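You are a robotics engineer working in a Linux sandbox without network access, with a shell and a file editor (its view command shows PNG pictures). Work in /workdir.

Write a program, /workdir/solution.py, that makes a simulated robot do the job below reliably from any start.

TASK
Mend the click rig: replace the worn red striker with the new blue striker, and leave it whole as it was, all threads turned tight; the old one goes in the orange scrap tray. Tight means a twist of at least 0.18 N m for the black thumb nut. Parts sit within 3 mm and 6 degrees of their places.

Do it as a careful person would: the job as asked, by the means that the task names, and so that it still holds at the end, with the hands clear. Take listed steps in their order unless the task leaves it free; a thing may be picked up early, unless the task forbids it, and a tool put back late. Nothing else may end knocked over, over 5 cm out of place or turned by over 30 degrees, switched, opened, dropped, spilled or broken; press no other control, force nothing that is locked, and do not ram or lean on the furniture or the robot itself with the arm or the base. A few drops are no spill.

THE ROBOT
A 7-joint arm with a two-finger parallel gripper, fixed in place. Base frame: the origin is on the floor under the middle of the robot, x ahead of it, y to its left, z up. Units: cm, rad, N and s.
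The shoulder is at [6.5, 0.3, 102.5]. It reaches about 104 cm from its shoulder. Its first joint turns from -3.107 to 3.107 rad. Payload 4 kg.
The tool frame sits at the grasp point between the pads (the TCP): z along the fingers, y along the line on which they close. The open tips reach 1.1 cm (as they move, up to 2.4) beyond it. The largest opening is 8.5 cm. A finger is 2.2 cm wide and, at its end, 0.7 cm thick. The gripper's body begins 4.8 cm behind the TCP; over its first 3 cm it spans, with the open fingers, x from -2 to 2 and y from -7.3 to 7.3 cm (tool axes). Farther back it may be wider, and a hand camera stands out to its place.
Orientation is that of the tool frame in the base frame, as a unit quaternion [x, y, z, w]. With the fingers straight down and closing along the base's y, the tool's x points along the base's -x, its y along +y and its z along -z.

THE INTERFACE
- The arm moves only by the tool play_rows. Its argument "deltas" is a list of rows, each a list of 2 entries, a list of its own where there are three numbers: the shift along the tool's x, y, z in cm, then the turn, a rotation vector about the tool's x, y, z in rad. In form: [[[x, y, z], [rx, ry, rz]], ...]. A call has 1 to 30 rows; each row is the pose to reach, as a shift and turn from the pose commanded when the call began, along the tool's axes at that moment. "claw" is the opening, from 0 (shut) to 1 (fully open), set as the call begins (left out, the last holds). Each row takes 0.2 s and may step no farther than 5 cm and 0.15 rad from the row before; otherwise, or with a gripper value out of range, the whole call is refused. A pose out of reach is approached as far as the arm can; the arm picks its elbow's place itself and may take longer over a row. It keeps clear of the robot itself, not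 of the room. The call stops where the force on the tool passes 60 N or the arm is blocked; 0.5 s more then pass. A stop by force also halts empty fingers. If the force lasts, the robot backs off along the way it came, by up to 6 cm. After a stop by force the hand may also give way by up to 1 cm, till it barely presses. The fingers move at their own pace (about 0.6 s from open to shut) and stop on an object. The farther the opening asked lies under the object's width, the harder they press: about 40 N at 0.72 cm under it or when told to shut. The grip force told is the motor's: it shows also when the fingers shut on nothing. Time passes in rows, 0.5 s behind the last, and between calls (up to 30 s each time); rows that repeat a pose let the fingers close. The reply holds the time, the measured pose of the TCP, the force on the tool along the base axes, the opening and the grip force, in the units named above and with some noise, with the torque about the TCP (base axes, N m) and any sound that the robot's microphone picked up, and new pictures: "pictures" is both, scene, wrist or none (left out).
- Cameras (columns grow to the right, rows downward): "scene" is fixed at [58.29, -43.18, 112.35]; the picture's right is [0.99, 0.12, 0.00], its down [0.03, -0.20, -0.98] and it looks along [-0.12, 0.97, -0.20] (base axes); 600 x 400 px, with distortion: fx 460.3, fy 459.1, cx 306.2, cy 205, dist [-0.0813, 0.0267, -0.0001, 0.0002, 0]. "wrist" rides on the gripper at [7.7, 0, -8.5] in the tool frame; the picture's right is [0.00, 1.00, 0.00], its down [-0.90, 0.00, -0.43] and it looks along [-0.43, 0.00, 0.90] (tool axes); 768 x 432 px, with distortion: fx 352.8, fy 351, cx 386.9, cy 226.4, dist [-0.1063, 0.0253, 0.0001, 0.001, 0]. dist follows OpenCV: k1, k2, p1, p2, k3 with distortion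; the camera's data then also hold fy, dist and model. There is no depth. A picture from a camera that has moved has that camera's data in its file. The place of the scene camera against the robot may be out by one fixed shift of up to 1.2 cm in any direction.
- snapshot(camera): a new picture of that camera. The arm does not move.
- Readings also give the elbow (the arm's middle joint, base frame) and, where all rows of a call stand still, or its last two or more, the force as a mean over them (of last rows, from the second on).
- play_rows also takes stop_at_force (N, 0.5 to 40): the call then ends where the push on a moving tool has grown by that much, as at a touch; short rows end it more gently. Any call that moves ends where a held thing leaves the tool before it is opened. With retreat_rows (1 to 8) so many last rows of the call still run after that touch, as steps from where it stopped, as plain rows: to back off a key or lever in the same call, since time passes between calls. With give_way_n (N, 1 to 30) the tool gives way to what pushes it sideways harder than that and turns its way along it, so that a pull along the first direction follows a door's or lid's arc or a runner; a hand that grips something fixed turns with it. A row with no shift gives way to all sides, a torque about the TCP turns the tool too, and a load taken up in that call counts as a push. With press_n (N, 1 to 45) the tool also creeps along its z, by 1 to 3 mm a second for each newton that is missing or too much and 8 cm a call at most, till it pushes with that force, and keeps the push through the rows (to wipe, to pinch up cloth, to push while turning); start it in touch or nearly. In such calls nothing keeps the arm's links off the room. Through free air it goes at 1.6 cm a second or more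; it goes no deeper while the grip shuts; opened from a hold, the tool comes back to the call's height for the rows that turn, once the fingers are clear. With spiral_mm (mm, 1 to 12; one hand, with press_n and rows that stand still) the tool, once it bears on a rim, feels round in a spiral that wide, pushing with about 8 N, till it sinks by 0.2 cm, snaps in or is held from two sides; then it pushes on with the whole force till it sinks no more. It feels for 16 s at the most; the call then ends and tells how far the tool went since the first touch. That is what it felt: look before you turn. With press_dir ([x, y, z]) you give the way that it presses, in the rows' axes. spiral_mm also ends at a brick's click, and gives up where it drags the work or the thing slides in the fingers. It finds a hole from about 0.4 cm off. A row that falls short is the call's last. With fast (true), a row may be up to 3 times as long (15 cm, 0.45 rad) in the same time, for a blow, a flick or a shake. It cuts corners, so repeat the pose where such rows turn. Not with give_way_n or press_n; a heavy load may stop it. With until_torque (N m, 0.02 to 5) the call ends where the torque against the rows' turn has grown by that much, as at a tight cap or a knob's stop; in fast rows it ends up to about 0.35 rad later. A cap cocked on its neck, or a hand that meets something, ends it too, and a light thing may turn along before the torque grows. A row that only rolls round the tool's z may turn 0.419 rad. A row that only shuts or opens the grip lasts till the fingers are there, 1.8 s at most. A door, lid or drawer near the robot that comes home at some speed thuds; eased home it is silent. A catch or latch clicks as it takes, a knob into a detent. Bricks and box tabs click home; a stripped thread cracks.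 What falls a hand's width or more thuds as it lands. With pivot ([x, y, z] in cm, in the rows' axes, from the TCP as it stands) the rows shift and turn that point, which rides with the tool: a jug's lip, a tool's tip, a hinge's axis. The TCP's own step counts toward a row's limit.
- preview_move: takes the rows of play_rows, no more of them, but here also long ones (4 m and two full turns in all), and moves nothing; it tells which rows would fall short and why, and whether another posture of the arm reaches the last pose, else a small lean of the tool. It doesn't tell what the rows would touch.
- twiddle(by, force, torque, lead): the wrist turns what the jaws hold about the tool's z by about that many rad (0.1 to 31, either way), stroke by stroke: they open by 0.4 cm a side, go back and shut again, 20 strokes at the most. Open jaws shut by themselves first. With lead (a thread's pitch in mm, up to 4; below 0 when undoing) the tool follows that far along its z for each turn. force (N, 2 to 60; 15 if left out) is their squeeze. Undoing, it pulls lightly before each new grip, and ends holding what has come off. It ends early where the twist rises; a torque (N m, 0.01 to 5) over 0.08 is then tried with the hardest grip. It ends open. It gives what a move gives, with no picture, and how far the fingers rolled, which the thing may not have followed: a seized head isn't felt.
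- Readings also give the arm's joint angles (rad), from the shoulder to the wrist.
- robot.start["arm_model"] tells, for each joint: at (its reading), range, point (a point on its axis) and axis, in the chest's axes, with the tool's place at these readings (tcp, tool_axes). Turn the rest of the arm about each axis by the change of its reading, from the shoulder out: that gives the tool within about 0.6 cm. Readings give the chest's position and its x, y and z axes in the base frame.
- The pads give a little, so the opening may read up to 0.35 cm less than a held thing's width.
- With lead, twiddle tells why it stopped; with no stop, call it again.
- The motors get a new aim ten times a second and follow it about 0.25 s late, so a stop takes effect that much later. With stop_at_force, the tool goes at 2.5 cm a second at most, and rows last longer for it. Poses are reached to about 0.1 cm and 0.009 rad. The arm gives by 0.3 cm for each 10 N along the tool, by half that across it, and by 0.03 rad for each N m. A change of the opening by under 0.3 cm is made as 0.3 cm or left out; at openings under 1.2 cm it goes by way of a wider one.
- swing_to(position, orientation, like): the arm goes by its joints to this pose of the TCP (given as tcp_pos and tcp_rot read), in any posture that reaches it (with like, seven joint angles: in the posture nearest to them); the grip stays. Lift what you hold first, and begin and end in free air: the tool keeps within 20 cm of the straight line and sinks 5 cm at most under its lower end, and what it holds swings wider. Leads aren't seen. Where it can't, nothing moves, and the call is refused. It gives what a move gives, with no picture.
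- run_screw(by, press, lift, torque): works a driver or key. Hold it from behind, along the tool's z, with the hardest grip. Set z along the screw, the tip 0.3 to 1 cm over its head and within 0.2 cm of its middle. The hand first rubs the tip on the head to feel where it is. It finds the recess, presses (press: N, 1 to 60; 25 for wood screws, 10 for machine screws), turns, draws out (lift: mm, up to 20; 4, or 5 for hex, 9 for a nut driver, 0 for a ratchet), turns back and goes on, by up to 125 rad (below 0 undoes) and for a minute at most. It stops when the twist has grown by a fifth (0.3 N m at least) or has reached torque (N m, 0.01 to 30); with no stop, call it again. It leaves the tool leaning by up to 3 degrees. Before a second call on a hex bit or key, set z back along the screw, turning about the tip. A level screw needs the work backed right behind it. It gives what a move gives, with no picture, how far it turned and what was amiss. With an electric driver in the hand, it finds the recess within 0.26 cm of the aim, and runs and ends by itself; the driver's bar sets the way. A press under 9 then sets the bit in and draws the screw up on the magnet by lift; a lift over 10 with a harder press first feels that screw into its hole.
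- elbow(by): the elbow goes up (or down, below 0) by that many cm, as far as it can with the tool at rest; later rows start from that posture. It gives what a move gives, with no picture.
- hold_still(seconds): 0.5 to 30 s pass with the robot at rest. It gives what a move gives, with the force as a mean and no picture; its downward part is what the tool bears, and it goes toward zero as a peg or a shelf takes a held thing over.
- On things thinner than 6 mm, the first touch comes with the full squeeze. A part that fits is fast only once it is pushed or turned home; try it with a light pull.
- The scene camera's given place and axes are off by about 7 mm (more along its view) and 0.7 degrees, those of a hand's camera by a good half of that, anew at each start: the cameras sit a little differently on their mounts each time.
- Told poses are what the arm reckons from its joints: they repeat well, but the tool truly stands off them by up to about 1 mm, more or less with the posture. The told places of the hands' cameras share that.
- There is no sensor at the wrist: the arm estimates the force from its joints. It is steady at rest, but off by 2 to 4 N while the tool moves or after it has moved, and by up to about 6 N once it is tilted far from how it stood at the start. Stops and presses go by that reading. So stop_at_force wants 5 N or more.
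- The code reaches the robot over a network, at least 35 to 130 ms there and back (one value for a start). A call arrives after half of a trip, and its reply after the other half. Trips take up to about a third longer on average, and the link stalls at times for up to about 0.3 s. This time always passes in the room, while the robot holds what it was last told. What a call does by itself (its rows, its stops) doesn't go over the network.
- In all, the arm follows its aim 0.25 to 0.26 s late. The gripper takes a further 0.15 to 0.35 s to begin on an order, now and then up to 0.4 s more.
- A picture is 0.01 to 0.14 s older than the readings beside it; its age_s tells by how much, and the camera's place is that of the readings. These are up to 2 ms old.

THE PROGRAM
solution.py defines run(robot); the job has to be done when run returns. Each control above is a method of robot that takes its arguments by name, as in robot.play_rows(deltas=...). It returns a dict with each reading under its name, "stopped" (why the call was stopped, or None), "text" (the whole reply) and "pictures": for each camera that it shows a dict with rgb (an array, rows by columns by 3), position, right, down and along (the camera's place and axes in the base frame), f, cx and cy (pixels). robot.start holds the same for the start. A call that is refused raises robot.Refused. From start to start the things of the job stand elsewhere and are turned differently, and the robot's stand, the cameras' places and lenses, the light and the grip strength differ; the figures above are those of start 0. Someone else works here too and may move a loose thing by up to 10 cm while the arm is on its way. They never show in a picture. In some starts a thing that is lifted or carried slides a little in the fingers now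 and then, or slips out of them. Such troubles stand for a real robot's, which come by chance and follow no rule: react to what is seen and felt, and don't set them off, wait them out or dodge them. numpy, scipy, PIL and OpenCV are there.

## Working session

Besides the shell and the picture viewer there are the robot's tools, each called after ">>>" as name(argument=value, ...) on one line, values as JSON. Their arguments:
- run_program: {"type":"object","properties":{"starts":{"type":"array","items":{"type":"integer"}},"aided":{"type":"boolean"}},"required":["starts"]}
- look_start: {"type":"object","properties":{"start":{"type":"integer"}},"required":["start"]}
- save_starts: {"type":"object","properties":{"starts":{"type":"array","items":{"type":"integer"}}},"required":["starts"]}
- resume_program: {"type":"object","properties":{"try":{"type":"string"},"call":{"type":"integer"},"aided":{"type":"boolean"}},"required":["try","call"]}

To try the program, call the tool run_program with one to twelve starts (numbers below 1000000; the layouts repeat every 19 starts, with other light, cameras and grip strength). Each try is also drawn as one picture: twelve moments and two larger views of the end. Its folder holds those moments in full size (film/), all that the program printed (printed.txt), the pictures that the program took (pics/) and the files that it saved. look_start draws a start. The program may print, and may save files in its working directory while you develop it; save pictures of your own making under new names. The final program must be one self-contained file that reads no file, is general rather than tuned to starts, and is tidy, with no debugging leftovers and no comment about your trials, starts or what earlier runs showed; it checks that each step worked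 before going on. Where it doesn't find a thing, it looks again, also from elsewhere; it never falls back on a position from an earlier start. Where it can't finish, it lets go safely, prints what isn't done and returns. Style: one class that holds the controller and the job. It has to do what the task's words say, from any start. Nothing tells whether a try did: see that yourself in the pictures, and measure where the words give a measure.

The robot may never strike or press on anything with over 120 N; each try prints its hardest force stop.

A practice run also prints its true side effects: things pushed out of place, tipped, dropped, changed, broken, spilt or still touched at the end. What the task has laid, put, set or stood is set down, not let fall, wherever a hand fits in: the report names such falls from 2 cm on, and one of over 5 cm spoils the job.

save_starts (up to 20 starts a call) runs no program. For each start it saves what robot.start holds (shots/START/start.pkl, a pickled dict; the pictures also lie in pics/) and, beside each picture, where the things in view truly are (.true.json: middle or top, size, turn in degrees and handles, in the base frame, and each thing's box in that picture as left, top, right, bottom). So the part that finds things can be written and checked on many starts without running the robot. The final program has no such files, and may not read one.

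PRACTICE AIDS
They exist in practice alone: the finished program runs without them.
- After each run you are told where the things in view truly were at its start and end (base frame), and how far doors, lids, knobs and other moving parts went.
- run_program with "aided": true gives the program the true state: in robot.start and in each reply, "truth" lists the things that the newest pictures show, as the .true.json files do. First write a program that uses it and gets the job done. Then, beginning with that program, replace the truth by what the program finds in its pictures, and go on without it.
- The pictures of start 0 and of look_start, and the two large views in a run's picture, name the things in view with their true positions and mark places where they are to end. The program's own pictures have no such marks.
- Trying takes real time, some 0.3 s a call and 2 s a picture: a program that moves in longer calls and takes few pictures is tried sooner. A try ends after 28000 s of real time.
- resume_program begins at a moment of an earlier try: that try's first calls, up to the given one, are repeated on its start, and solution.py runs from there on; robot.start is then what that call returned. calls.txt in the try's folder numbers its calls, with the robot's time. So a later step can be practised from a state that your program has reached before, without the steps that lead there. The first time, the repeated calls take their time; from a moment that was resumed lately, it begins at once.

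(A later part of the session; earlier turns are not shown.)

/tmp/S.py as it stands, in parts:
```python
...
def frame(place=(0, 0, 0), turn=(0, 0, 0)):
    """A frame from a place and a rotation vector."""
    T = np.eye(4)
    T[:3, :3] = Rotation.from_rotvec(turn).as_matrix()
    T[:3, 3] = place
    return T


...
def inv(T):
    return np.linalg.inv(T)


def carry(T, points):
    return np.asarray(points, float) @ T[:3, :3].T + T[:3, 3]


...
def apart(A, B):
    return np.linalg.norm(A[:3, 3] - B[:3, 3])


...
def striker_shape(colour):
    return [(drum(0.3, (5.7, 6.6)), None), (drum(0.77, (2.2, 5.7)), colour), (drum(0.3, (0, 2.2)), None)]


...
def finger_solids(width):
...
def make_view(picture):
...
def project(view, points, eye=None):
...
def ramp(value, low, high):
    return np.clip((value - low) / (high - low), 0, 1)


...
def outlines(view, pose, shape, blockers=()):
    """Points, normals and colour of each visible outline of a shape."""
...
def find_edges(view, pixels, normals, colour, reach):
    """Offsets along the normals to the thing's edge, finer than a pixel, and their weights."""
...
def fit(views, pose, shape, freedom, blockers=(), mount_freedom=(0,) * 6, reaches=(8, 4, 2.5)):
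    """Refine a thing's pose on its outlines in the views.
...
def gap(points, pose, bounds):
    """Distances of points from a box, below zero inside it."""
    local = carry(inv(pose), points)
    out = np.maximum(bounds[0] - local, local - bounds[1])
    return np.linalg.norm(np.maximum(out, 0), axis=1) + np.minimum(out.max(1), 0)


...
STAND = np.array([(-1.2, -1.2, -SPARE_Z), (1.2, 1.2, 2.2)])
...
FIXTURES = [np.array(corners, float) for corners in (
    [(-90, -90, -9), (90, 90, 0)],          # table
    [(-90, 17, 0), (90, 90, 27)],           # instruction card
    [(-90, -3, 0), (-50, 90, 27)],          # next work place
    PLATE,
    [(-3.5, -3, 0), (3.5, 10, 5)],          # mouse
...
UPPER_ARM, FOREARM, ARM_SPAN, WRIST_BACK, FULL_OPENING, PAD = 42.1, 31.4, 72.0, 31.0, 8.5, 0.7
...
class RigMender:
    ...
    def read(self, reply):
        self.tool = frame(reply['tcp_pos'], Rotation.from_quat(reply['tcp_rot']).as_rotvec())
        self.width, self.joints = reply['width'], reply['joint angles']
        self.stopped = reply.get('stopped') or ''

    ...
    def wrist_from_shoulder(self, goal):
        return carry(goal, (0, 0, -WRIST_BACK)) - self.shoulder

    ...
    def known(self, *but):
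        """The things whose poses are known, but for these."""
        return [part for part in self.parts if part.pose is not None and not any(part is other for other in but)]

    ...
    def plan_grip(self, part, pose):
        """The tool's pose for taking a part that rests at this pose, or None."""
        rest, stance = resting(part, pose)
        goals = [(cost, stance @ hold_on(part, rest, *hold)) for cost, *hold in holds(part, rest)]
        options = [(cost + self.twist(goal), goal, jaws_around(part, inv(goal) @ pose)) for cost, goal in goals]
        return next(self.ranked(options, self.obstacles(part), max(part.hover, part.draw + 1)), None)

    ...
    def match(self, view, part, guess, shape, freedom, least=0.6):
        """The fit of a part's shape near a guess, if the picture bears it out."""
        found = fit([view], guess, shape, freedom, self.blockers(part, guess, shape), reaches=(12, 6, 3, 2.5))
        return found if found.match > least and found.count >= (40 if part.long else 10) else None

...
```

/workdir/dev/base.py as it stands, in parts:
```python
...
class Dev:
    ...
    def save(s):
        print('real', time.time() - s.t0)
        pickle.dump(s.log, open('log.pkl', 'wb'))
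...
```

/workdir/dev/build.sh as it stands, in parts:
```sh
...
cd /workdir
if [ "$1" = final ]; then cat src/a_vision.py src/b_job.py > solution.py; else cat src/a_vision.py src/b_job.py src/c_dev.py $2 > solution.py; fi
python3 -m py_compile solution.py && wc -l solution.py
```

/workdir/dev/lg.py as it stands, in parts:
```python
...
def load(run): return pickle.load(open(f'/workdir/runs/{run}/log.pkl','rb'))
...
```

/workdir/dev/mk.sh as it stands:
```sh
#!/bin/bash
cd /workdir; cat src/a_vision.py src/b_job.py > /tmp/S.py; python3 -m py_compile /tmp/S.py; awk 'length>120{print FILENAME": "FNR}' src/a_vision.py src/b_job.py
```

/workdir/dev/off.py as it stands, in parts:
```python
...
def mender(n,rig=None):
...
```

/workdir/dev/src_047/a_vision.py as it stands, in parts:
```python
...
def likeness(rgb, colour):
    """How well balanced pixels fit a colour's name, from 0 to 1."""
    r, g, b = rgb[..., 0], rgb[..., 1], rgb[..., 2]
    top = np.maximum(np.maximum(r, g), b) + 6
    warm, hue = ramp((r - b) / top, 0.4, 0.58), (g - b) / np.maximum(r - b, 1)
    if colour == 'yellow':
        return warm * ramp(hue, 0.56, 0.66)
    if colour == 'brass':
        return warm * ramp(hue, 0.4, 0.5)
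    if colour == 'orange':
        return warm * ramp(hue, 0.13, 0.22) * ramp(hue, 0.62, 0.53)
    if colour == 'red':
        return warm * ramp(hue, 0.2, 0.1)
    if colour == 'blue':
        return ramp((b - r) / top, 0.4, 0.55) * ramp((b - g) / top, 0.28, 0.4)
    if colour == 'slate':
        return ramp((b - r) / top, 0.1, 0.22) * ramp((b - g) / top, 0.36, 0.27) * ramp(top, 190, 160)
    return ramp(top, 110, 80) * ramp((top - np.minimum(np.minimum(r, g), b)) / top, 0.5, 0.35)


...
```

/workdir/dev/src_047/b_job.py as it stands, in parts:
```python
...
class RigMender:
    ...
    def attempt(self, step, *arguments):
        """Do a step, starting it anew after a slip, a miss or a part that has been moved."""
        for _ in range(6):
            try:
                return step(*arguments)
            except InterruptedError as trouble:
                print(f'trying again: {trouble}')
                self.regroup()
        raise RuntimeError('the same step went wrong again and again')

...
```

View /tmp/a.png

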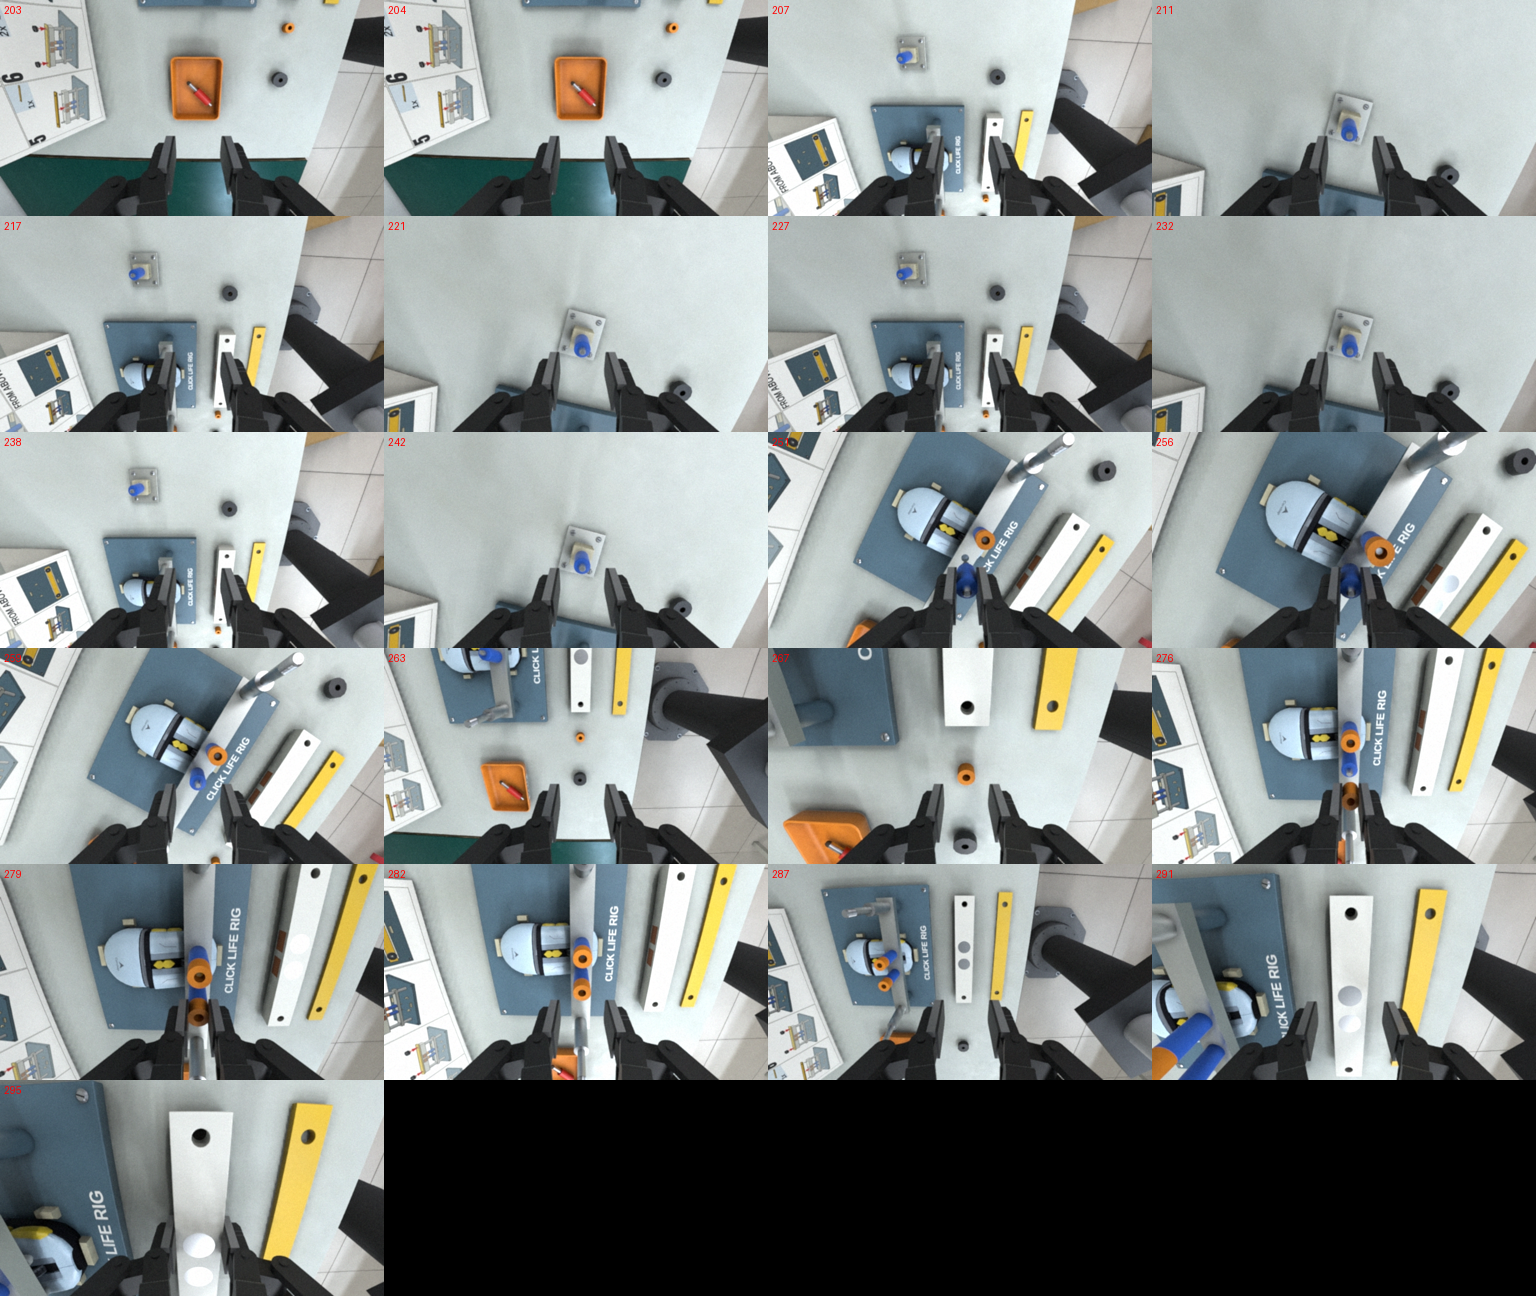

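```bash
cd /workdir/dev; cat > pv.py <<'E'
from off import *
from PIL import Image
def pic(run,n):
    p=f'/workdir/runs/{run}/pics/{n:03d}_wrist'; d=json.load(open(p+'.json')); d['rgb']=np.array(Image.open(p+'.png').convert('RGB')); return d
CAM=np.eye(4); CAM[:3,:3]=Rotation.from_matrix(np.array([[0,1,0],[-0.9,0,-0.43],[-0.43,0,0.9]]).T).as_matrix(); CAM[:3,3]=(7.7,0,-8.5)
def view_of(run,n,width):
    v=make_view(pic(run,n)); tool=v.told@inv(CAM); v.hand=[carry(tool,s) for s in finger_solids(width)]; return v
def draw(v,pose,shape,half=60,zoom=5,reach=2.5):
    c=project(v,carry(pose,np.concatenate([s for s,_ in shape])).mean(0)[None])[0].round().astype(int)
    im=cv2.resize(cv2.getRectSubPix(np.clip(v.rgb,0,255).astype(np.uint8),(2*half+1,)*2,tuple(map(float,c))),None,fx=zoom,fy=zoom,interpolation=cv2.INTER_CUBIC)
    for pts,nor,col in outlines(v,pose,shape):
        px=project(v,carry(pose,pts)); off,w=find_edges(v,px,nor,col,reach)
        for p,o,ww in zip(px,off,w): cv2.circle(im,tuple(((p-c+half+0.5)*zoom).astype(int).tolist()),3,(0,255,0) if ww>0.2 and abs(o)<1.2 else (255,255,0) if ww>0.2 else (255,0,0),-1)
    return im
E
cat > t24.py <<'E'
from pv import *
ims=[]
for n in (211,221,232,242):
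    v=view_of('047_start909',n,3.4); sh=striker_shape('blue')
    g=frame((20.8,-75.3,75.7))
    f=fit([v],g,sh,(1,1,0,0,0,0),reaches=(24,12,6,3,2.5)); print(n,f.match,f.count,f.sought,f.pose[:3,3]); ims.append(draw(v,f.pose,sh,half=40))
    c=project(v,carry(f.pose,[(0,0,5.7)]))[0].astype(int); print(v.rgb[c[1]-22:c[1]+22:3,c[0]].round())
Image.fromarray(np.hstack(ims)).save('/tmp/a.png')
E
python3 t24.py
```

```text
211 0.5 14 28 [ 20.63 -75.    75.7 ]
[[ 64.  79. 128.]
 [ 58.  76. 127.]
 [ 48.  71. 129.]
 [ 42.  72. 143.]
 [ 38.  67. 137.]
 [ 35.  62. 124.]
 [ 54.  68. 109.]
 [ 80.  85. 107.]
 [ 95.  96. 104.]
 [ 93.  93.  99.]
 [ 95.  95. 105.]
 [ 83.  94. 133.]
 [ 64.  84. 149.]
 [139. 142. 162.]
 [143. 145. 143.]]
221 0.5 14 28 [ 20.64 -74.99  75.7 ]
[[ 64.  79. 129.]
 [ 58.  77. 130.]
 [ 51.  72. 130.]
 [ 41.  69. 136.]
 [ 39.  66. 132.]
 [ 36.  62. 124.]
 [ 46.  63. 110.]
 [ 71.  82. 106.]
 [ 91.  94. 103.]
 [ 90.  92.  97.]
 [ 96.  98. 104.]
 [ 97. 105. 136.]
 [ 59.  82. 149.]
 [118. 126. 152.]
 [142. 142. 143.]]
232 0.5 14 28 [ 20.62 -75.01  75.7 ]
[[ 64.  80. 131.]
 [ 56.  77. 128.]
 [ 47.  72. 132.]
 [ 37.  67. 137.]
 [ 38.  65. 135.]
 [ 36.  61. 123.]
 [ 55.  69. 107.]
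 [ 82.  87. 106.]
 [ 97.  97. 106.]
 [ 95.  94. 102.]
 [ 97.  98. 106.]
 [ 77.  90. 134.]
 [ 60.  82. 145.]
 [130. 134. 147.]
 [143. 144. 142.]]
242 0.5 14 28 [ 20.63 -75.    75.7 ]
[[ 65.  82. 131.]
 [ 59.  76. 128.]
 [ 50.  72. 131.]
 [ 41.  69. 140.]
 [ 36.  65. 134.]
 [ 40.  64. 124.]
 [ 62.  73. 110.]
 [ 86.  92. 109.]
 [ 95.  97. 103.]
 [ 94.  95. 100.]
 [ 96.  99. 106.]
 [ 84.  95. 137.]
 [ 60.  82. 142.]
 [133. 137. 148.]
 [148. 147. 148.]]
```

View /tmp/a.png

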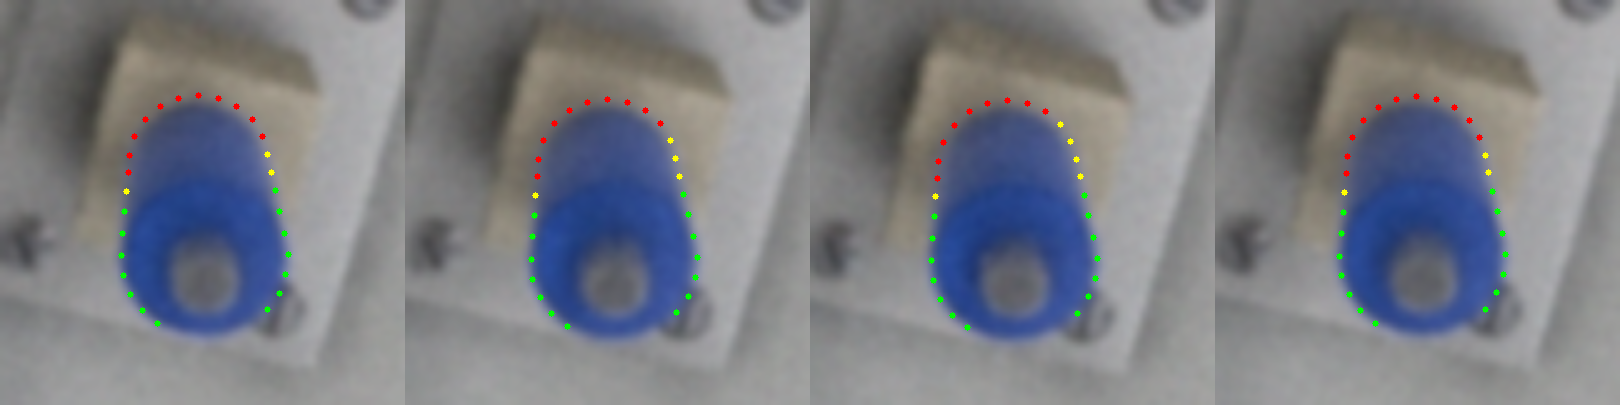

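```bash
cd /workdir/runs; for d in 023_* 033_* 035_* 047_*; do n=$(grep -c "trying\|stopped\|while" $d/printed.txt); if [ $n -gt 0 ]; then echo "$d: $(grep "trying\|stopped\|while" $d/printed.txt | sed 's/trying again: //; s/Not done.*//' | cut -c1-60 | uniq -c | sed 's/^ *//' | tr '\n' ';')"; fi; done; cd ../dev; cat > t25.py <<'E'
from pv import *
import os
RIGS={**{k:(53.4,30.1,-45) for k in (0,2,6,7,8,9,11,13,15)},1:(54,-21.5,-90),3:(64,-21.5,-90),4:(26.5,59,0),5:(26.5,59,0),18:(26.5,59,0),10:(46.3,44.2,-45),12:(49.9,33.6,-45),14:(54,-11.5,-90),16:(33.6,-56.9,-135),17:(64,26.5,-45)}
def rig_for(run):
    x,y,a=RIGS[int(run.split('start')[1])%19]; return frame((x,y,75),(0,0,np.radians(a)))
def index():
    out={}
    for d in sorted(glob.glob('/workdir/runs/0[2-4]*')):
        run=os.path.basename(d); rig=rig_for(run); L=[]
        for p in sorted(glob.glob(d+'/pics/*_wrist.json')):
            j=json.load(open(p))
            if 'right' not in j: continue
            E=np.eye(4); E[:3,:3]=Rotation.from_matrix(np.array([j['right'],j['down'],j['along']]).T).as_matrix(); E[:3,3]=j['position']
            L.append((int(os.path.basename(p).split('_')[0]),inv(rig)@E@inv(CAM)))
        if len(L)>40: out[run]=L
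    return out
if __name__=='__main__':
    I=index(); pickle.dump(I,open('/tmp/index.pkl','wb')); print(len(I))
    for n,T in I['047_start900']: print(n,T[:3,3].round(1),end='; ')
E
python3 t25.py
```

```text
023_start600: 1 the fingers missed the clamp bar;
023_start601: 1 the clamp bar slipped out of the fingers;
023_start605: 1 the clamp bar slipped out of the fingers;1 the right thumb nut slipped out of the fingers;
023_start607: 6 the arm met something on its way;1 stopped: the same step went wrong again and again. ;
023_start608: 1 the new striker slipped out of the fingers;1 the coil block is no longer where it was seen;
033_start701: 1 the coil block is no longer where it was seen;
033_start702: 6 the arm has no way to a pose;1 stopped: the same step went wrong again and again. ;
033_start705: 1 the coil block slipped out of the fingers;
033_start708: 2 the coil block slipped out of the fingers;
033_start711: 1 the right thumb nut slipped out of the fingers;
035_start702: 1 the right thumb nut slipped out of the fingers;
035_start800: 1 the coil block is no longer where it was seen;
035_start801: 1 the new striker has shifted in the fingers;
035_start803: 1 the coil block slipped out of the fingers;1 stopped: the coil block is nowhere to be seen. ;
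035_start804: 1 the clamp bar slipped out of the fingers;2 the right thumb nut slipped out of the fingers;1 stopped: the right thumb nut is nowhere to be seen. ;
035_start807: 1 the left thumb nut slipped out of the fingers;
035_start808: 1 the new striker slipped out of the fingers;5 there is no room to take the new striker;1 stopped: the same step went wrong again and again. ;
035_start816: 1 the buffer is no longer where it was seen;1 the buffer has shifted in the fingers;
047_start902: 1 the coil block is no longer where it was seen;
047_start904: 1 the buffer slipped out of the fingers;2 there was no room to take the buffer;3 the fingers met something beside the buffer;1 stopped: the same step went wrong again and again. ;
047_start905: 1 the clamp bar slipped out of the fingers;
047_start907: 1 the fingers missed the clamp bar;
047_start909: 3 the new striker is no longer where it was seen;1 the right thumb nut slipped out of the fingers;
19
0 [-23.9 -16.6  35.5]; 6 [  1.9 -11.9  38.3]; 9 [ 2.3 -0.2 29.4]; 13 [ 0.3  0.9 25.3]; 17 [-2.7 -0.1 25.3]; 21 [-6.7 -0.1 23.3]; 24 [11.2 -0.2 23.3]; 28 [ 3.2 -0.1 23. ]; 40 [-23.9   4.4  24. ]; 44 [23.   2.1 24. ]; 48 [-6.7 -0.1 24. ]; 52 [-8.8 -0.1 20.8]; 67 [-23.9 -11.6   6.2]; 68 [-23.9 -11.6   6.2]; 77 [10.8 -0.1 24. ]; 81 [ 8.8 -0.1 20.7]; 96 [ 18.1 -11.5   6.1]; 97 [ 18.2 -11.5   6.1]; 106 [ 2.1 -0.1 23.9]; 110 [ 2.  -0.1 21. ]; 119 [  2.1 -18.6   6. ]; 128 [ 2.  -0.1 24. ]; 132 [ 2.  -0.1 18.9]; 141 [  2.1 -11.5   6.5]; 149 [  2.  -10.   23.9]; 153 [ 0.4 -0.1 24. ]; 157 [-1.6 -0.1 15.9]; 168 [-14.9 -11.5   6.2]; 169 [-14.9 -11.5   6.2]; 177 [-24.1   4.   23.9]; 178 [-24.1   4.   23.9]; 182 [ 0.4 -0.1 23.9]; 186 [-1.5 -0.1 15.1]; 191 [-1.5 -0.1 13.4]; 196 [-27.7   2.5   7.7]; 205 [-24.1   4.   24. ]; 206 [-24.1   4.   24.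 ]; 209 [23.   2.1 24. ]; 213 [22.1  3.9 11.7]; 222 [-1.5 -0.  14.8]; 226 [-1.6 -0.  10.1]; 230 [-1.6  0.  15.1]; 234 [-13.  -11.6  24. ]; 238 [-15.  -11.5   6.2]; 247 [-1.5 -0.  15.8]; 250 [-1.6 -0.  12.4]; 253 [-1.6 -0.  15.9]; 257 [  2.1 -11.6  24. ]; 262 [  2.  -11.6   7.5]; 266 [  2.  -11.5   3. ]; 272 [ 2.  -0.1 21.7]; 276 [ 2.1  0.  14.4]; 279 [ 2.  -0.  18.9]; 283 [  2.  -18.6  23.9]; 287 [  2.  -18.5   6.9]; 292 [  2.  -18.5   2.5]; 298 [ 2.1 -0.  21.2]; 302 [ 2.  -0.1 16.5]; 305 [ 2. -0. 21.]; 309 [-22.  -11.5  23.9]; 313 [-24.  -11.6   6.2]; 323 [-8.7 -0.1 21.4]; 326 [-8.7 -0.1 18. ]; 335 [-8.8 -0.  20.9]; 339 [ 20.  -11.6  24. ]; 343 [ 18.1 -11.5   6.2]; 352 [ 8.8 -0.  21.4]; 355 [ 8.8 -0.1 18. ]; 363 [ 8.8 -0.1 20.8]; 
```

```bash
cd /workdir; du -sh runs; df -h . | tail -1; for d in runs/*; do p=$(ls $d/pics 2>/dev/null | grep -c wrist.png); l=$(du -m $d/log.pkl 2>/dev/null | cut -f1); if [ "$p" -gt 30 ] || [ "${l:-0}" -gt 30 ]; then echo -n "$(basename $d):$p/$l "; fi; done; nproc; free -g | head -2
```

```text
2.3G	runs
/dev/vda        252G  4.0G   78G   5% /
011_start100:0/39 011_start118:0/39 018_start104:0/31 018_start107:0/39 018_start109:0/32 018_start110:0/35 038_start803:0/35 042_start100:83/82 042_start101:88/86 042_start105:54/53 042_start107:33/33 042_start109:86/84 042_start111:83/81 042_start112:70/69 042_start115:48/48 047_start900:69/ 047_start901:72/ 047_start902:79/ 047_start903:72/ 047_start904:52/ 047_start905:75/ 047_start906:69/ 047_start907:73/ 047_start908:69/ 047_start909:81/ 047_start910:69/ 047_start911:70/ 2
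               total        used        free      shared  buff/cache   available
Mem:               3           0           3           0           0           3
```

```bash
cd /workdir/dev; cat > t26.py <<'E'
from pv import *
from t25 import rig_for
import S
I=pickle.load(open('/tmp/index.pkl','rb'))
old=S.likeness
def new(rgb,colour):
    if colour!='blue': return old(rgb,colour)
    r,g,b=rgb[...,0],rgb[...,1],rgb[...,2]; top=np.maximum(np.maximum(r,g),b)+6
    return ramp((b-r)/top,0.2,0.35)*ramp((g-r)/np.maximum(b-r,1),0.48,0.38)
ims=[]
for run,L in I.items():
    rig=rig_for(run); out=[]
    for what,place,foot,z0,z1,w in (('stand',(22,4),0.7,10.5,13,3.4),('far',(22,4),0.7,23,25,3.4),('seat',(-1.6,0),4.1,14.9,15.3,3.4)):
        c=[n for n,T in L if np.hypot(*(T[:2,3]-place))<(1 if what!='far' else 9) and z0<T[2,3]<z1]
        if not c or (what=='seat' and len(c)<2): continue
        n=c[-1] if what=='seat' else c[0]; v=view_of(run,n,w); res=[]
        for f_ in (old,new):
            S.likeness=f_
            f=fit([v],rig@frame((*place,foot)),striker_shape('blue'),(1,1,0,0,0,0),reaches=(16,8,4,2.5)); res.append(f)
        out.append(f'{what} {n}: {res[0].match:.2f}>{res[1].match:.2f} d{apart(res[0].pose,res[1].pose):.2f}')
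        if what=='stand':
            a=np.clip(v.rgb,0,255).astype(np.uint8); a[new(v.rgb,'blue')>0.5]=(255,0,255); ims.append(cv2.resize(a,None,fx=.5,fy=.5))
        if what=='seat':
            a=np.clip(v.rgb,0,255).astype(np.uint8); a[new(v.rgb,'blue')>0.5]=(255,0,255); ims.append(cv2.resize(a,None,fx=.5,fy=.5))
    print(run,*out,sep=' | ')
ims=ims[:32]; ims+=[ims[0]*0]*(-len(ims)%4)
Image.fromarray(np.vstack([np.hstack(ims[k:k+4]) for k in range(0,len(ims),4)])).save('/tmp/a.png')
E
python3 t26.py
```

```text
042_start100 | stand 241: 0.82>1.00 d0.01
042_start101 | stand 214: 1.00>1.00 d0.01 | far 45: 1.00>1.00 d0.02 | seat 231: 0.65>0.76 d0.27
042_start105 | far 44: 1.00>1.00 d0.01
042_start109 | stand 297: 0.74>0.88 d0.01 | far 43: 0.82>1.00 d0.01 | seat 314: 0.59>0.73 d0.44
042_start111 | stand 280: 0.81>0.85 d0.08 | seat 289: 0.25>0.34 d1.01
042_start112 | stand 217: 0.75>0.82 d0.09
042_start115 | far 43: 1.00>1.00 d0.01
047_start900 | stand 213: 1.00>1.00 d0.01 | far 44: 1.00>1.00 d0.05 | seat 230: 0.82>0.82 d0.01
047_start901 | stand 223: 0.85>0.88 d0.01 | far 44: 0.94>1.00 d0.01 | seat 239: 0.76>0.74 d0.01
047_start902 | stand 220: 0.76>0.79 d0.03 | far 45: 1.00>1.00 d0.04 | seat 237: 0.55>0.50 d0.01
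047_start903 | stand 215: 1.00>1.00 d0.01 | far 47: 1.00>1.00 d0.01 | seat 232: 0.85>0.85 d0.02
047_start904 | stand 213: 0.94>1.00 d0.01 | far 44: 1.00>1.00 d0.01 | seat 230: 0.68>0.71 d0.00
047_start905 | stand 238: 1.00>1.00 d0.00 | far 46: 1.00>1.00 d0.00 | seat 255: 0.79>0.82 d0.01
047_start906 | stand 212: 0.97>1.00 d0.01 | far 43: 1.00>1.00 d0.02 | seat 229: 0.74>0.82 d0.08
047_start907 | stand 217: 1.00>1.00 d0.01 | far 42: 1.00>1.00 d0.01 | seat 234: 0.82>0.82 d0.00
047_start908 | stand 212: 0.79>0.85 d0.00 | far 43: 1.00>1.00 d0.01 | seat 229: 0.53>0.56 d0.12
047_start909 | stand 211: 0.50>0.93 d0.08 | seat 251: 0.14>0.33 d1.27
047_start910 | stand 213: 0.86>0.96 d0.04 | seat 222: 0.17>0.30 d1.03
047_start911 | stand 218: 0.61>1.00 d0.04 | seat 235: 0.96>1.00 d0.01
```

View /tmp/a.png

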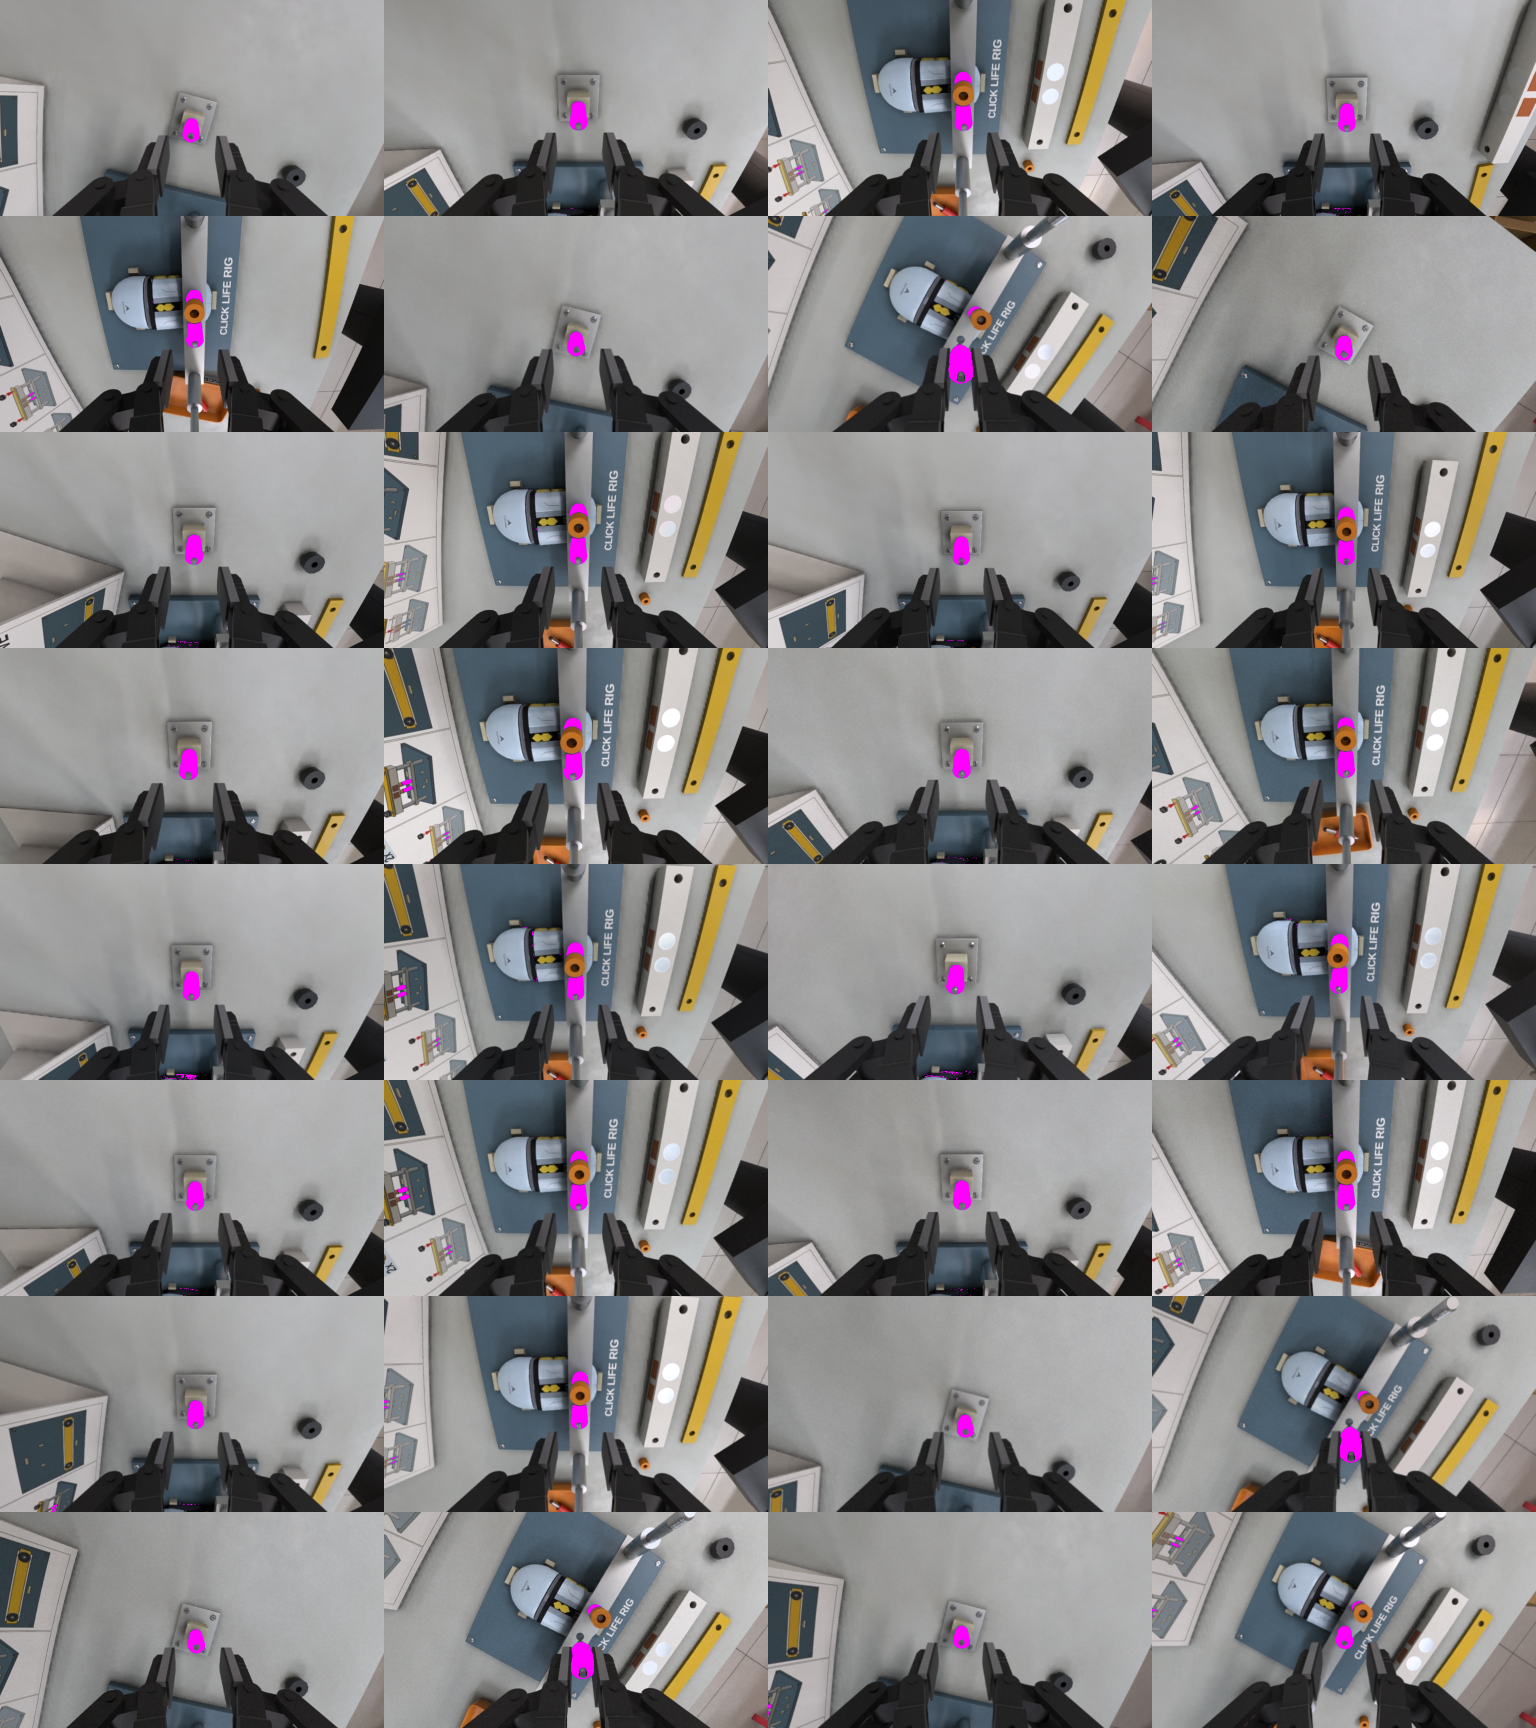

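```bash
cd /workdir; python3 - <<'E'
p='src/a_vision.py'; s=open(p).read()
a="        return ramp((b - r) / top, 0.4, 0.55) * ramp((b - g) / top, 0.28, 0.4)\n"
assert a in s
s=s.replace(a,"        return ramp((b - r) / top, 0.2, 0.35) * ramp((g - r) / np.maximum(b - r, 1), 0.48, 0.38)\n")
open(p,'w').write(s)
E
cat > dev/audit.py <<'E'
import re,glob,sys,collections,numpy as np
D=collections.defaultdict(list)
for f in sorted(sum((glob.glob(f'/workdir/runs/{g}*/trace.txt') for g in sys.argv[1:]),[])):
    fits=[]; step=''; ctx=''; z=0; dirty=False
    for l in open(f):
        if l.startswith('=== step'): step=' '.join(l.split()[3:-2]).replace('left ','').replace('right ',''); dirty=False
        if l.startswith('!!!') or 'DROP ' in l: dirty=True
        if l.startswith('--- '): ctx=l.split()[1]
        if 'snap' in l: fits=[]
        m=re.match(r'\s+fit m([\d.]+) n(\d+)',l)
        if m: fits.append((float(m[1]),int(m[2])))
        m=re.match(r'\s+(sight|on_seat|grip) (.*)',l)
        if m and fits and not dirty and step:
            key=(step,ctx,m[1],'tray' if 'tray' in m[2] else '')
            D[key].append((*(max(fits) if m[1]!='grip' else fits[0]),f.split('/')[-2])); fits=[]
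for k,v in D.items():
    a=np.array([x[:2] for x in v]); w=min(v)
    if len(v)>5: print(f'{" ".join(k):52s} n={len(v):3d} match min {a[:,0].min():.2f} p10 {np.percentile(a[:,0],10):.2f} med {np.median(a[:,0]):.2f} | count min {a[:,1].min():.0f} med {np.median(a[:,1]):.0f}  {w[2]}')
E
python3 dev/audit.py 018 020 022 031 032 042
```

```text
g  sight tray                                        n= 55 match min 0.00 p10 0.21 med 0.93 | count min 0 med 2323  018_start109
g find sight tray                                    n= 39 match min 0.66 p10 0.73 med 0.91 | count min 74 med 103  042_start105
g find sight                                         n=111 match min 0.00 p10 0.92 med 1.00 | count min 0 med 16  018_start106
take_off thumb nut find on_seat                      n= 94 match min 0.33 p10 0.57 med 0.71 | count min 7 med 16  018_start103
take_off thumb nut pick on_seat                      n= 85 match min 0.71 p10 0.74 med 0.80 | count min 34 med 41  018_start101
take_off thumb nut park grip                         n= 61 match min 0.07 p10 0.55 med 0.92 | count min 4 med 52  020_start419
take_off clamp bar find on_seat                      n= 31 match min 0.98 p10 0.98 med 0.99 | count min 178 med 187  042_start109
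take_off clamp bar pick on_seat                      n= 31 match min 0.97 p10 0.99 med 0.99 | count min 202 med 211  020_start423
take_off clamp bar park grip                         n= 27 match min 0.75 p10 0.78 med 0.90 | count min 118 med 152  020_start420
take_off coil block find on_seat                     n= 31 match min 0.93 p10 0.94 med 0.96 | count min 164 med 173  020_start421
take_off coil block pick on_seat                     n= 31 match min 0.87 p10 0.89 med 0.93 | count min 189 med 207  042_start100
take_off coil block park grip                        n= 30 match min 0.61 p10 0.75 med 0.84 | count min 92 med 127  022_start523
take_off buffer find on_seat                         n= 31 match min 0.92 p10 0.95 med 0.95 | count min 34 med 36  020_start420
take_off buffer pick on_seat                         n= 31 match min 0.90 p10 0.92 med 0.96 | count min 44 med 48  020_start420
take_off buffer park grip                            n= 28 match min 0.86 p10 0.95 med 1.00 | count min 32 med 35  022_start525
scrap worn striker find on_seat                      n= 31 match min 0.94 p10 1.00 med 1.00 | count min 14 med 15  018_start105
scrap worn striker pick on_seat                      n= 31 match min 0.85 p10 0.92 med 1.00 | count min 21 med 24  020_start430
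put_on new striker find sight                        n= 28 match min 0.76 p10 0.94 med 1.00 | count min 13 med 17  022_start513
put_on new striker pick sight                        n= 28 match min 0.76 p10 0.81 med 0.94 | count min 21 med 31  022_start517
put_on new striker seat grip                         n= 50 match min 0.00 p10 0.25 med 0.76 | count min 0 med 12  020_start419
put_on new striker confirm on_seat                   n= 25 match min 0.84 p10 0.96 med 1.00 | count min 21 med 25  020_start430
put_on buffer find sight                             n= 28 match min 1.00 p10 1.00 med 1.00 | count min 16 med 32  042_start100
put_on buffer pick sight                             n= 31 match min 0.00 p10 1.00 med 1.00 | count min 0 med 49  022_start517
put_on buffer seat grip                              n= 71 match min 0.17 p10 0.73 med 1.00 | count min 6 med 33  018_start103
put_on buffer confirm on_seat                        n= 23 match min 0.98 p10 1.00 med 1.00 | count min 47 med 49  022_start513
put_on coil block find sight                         n= 27 match min 0.94 p10 0.99 med 1.00 | count min 157 med 161  042_start109
put_on coil block pick sight                         n= 27 match min 0.81 p10 0.90 med 0.95 | count min 224 med 244  042_start109
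put_on coil block pick grip                          n= 26 match min 0.95 p10 0.99 med 1.00 | count min 143 med 150  022_start525
scrap worn striker find sight tray                   n= 52 match min 0.67 p10 0.79 med 0.91 | count min 74 med 103  018_start105
put_on coil block seat grip                          n= 55 match min 0.74 p10 0.83 med 0.88 | count min 96 med 125  042_start109
put_on coil block confirm on_seat                    n= 24 match min 0.84 p10 0.87 med 0.93 | count min 180 med 204  018_start103
put_on clamp bar find sight                          n= 25 match min 0.99 p10 0.99 med 0.99 | count min 153 med 157  020_start418
put_on clamp bar pick sight                          n= 27 match min 0.73 p10 0.89 med 0.94 | count min 134 med 240  042_start109
put_on clamp bar pick grip                           n= 24 match min 0.67 p10 0.82 med 0.92 | count min 115 med 148  042_start109
put_on clamp bar seat grip                           n= 43 match min 0.75 p10 0.87 med 0.97 | count min 118 med 143  020_start420
put_on clamp bar confirm on_seat                     n= 19 match min 0.93 p10 0.98 med 0.98 | count min 201 med 211  042_start111
screw_on thumb nut find sight                        n= 47 match min 0.88 p10 0.98 med 1.00 | count min 35 med 40  020_start420
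screw_on thumb nut pick sight                        n= 48 match min 0.77 p10 0.86 med 1.00 | count min 51 med 66  022_start513
scrap worn striker pick grip                         n= 26 match min 0.42 p10 0.77 med 0.84 | count min 8 med 13  022_start516
screw_on thumb nut seat grip                         n= 90 match min 0.24 p10 0.88 med 0.97 | count min 12 med 52  022_start531
screw_on thumb nut confirm on_seat                   n= 43 match min 0.78 p10 0.80 med 0.85 | count min 40 med 43  042_start101
```

```bash
cd /workdir/dev; ./mk.sh; cat > mc.py <<'E'
from off import *
import S
def scene(kind,front):
    m=mender(0); m.posture=lambda goal: np.zeros(7) if np.linalg.norm(m.wrist_from_shoulder(goal))<ARM_SPAN+0.9 else None
    if front: m.bar.pose=m.rig@frame((-12,-18.5,0)); m.block.pose=m.rig@frame((15,-18.5,0))
    if kind=='nut':
        m.bar.pose,m.block.pose=m.bar.home,m.block.home; return m,m.nuts[1]
    if kind=='buffer': return m,m.buffer
    m.buffer.pose=m.rig@frame((-15,-11.5,0)); return m,m.spare
def solid(m,part):
    b=[(m.rig,B) for B in FIXTURES[3:5]+FIXTURES[6:]]+[(p.pose,p.bounds) for p in m.known(part)]+[(m.spare.socket,STAND)]
    return b
def landing(m,part,rest,rng,x,y):
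    for lvl in (0,1):
        st=m.rig@frame((x,y,lvl),(0,0,rng.uniform(0,6.28))); pose=st@rest.at
        pts=carry(pose,np.concatenate([s for s,c in part.shape if c!='hole']))
        loc=carry(inv(m.rig),pts)
        if lvl==1 and not (abs(x)<11.7 and -5.2<y<13.2): continue
        if all(gap(pts,*b).min()>-0.03 for b in solid(m,part)): return pose
if __name__=='__main__':
  for kind,front in (('buffer',0),('buffer',1),('striker',0),('striker',1),('nut',0)):
    m,part=scene(kind,front); rng=np.random.default_rng(0)
    for rest in part.rests[(kind=='striker'):]:
        res=[]
        while len(res)<150:
            x,y=rng.normal(8 if kind=='nut' else -3,7),rng.normal(-6,6)
            if y<-21 or y>13: continue
            pose=landing(m,part,rest,rng,x,y)
            if pose is None: continue
            res.append((x,y,m.plan_grip(part,pose) is not None))
        r=np.array(res); onp=(abs(r[:,0])<12)&(r[:,1]>-5.5)
        print(kind,'front' if front else 'now',rest.kind,f'up{rest.at[2,2]:.1f} ok {r[:,2].mean():.2f} | on plate {onp.mean():.2f} ok {r[onp,2].mean():.2f} | off plate ok {r[~onp,2].mean():.2f}',flush=True)
E
time python3 mc.py
```

```text
buffer now standing up1.0 ok 0.96 | on plate 0.00 ok nan | off plate ok 0.96
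buffer now lying up0.0 ok 0.75 | on plate 0.40 ok 0.55 | off plate ok 0.88
buffer front standing up1.0 ok 1.00 | on plate 0.00 ok nan | off plate ok 1.00
buffer front lying up0.0 ok 0.91 | on plate 0.29 ok 0.72 | off plate ok 0.99
striker now lying up0.0 ok 0.79 | on plate 0.51 ok 0.70 | off plate ok 0.88
striker front lying up0.0 ok 0.97 | on plate 0.21 ok 0.88 | off plate ok 1.00
nut now standing up1.0 ok 0.73 | on plate 0.22 ok 0.03 | off plate ok 0.93
nut now lying up0.0 ok 0.90 | on plate 0.21 ok 0.53 | off plate ok 1.00
nut now upturned up-1.0 ok 0.93 | on plate 0.25 ok 0.70 | off plate ok 1.00
nut now lying up0.8 ok 0.96 | on plate 0.00 ok nan | off plate ok 0.96/workdir/dev/mc.py:32: RuntimeWarning: Mean of empty slice.
  print(kind,'front' if front else 'now',rest.kind,f'up{rest.at[2,2]:.1f} ok {r[:,2].mean():.2f} | on plate {onp.mean():.2f} ok {r[onp,2].mean():.2f} | off plate ok {r[~onp,2].mean():.2f}',flush=True)
numpy/_core/_methods.py:144: RuntimeWarning: invalid value encountered in scalar divide
  ret = ret.dtype.type(ret / rcount)

real	0m30.575s
user	0m30.674s
sys	0m0.052s
```

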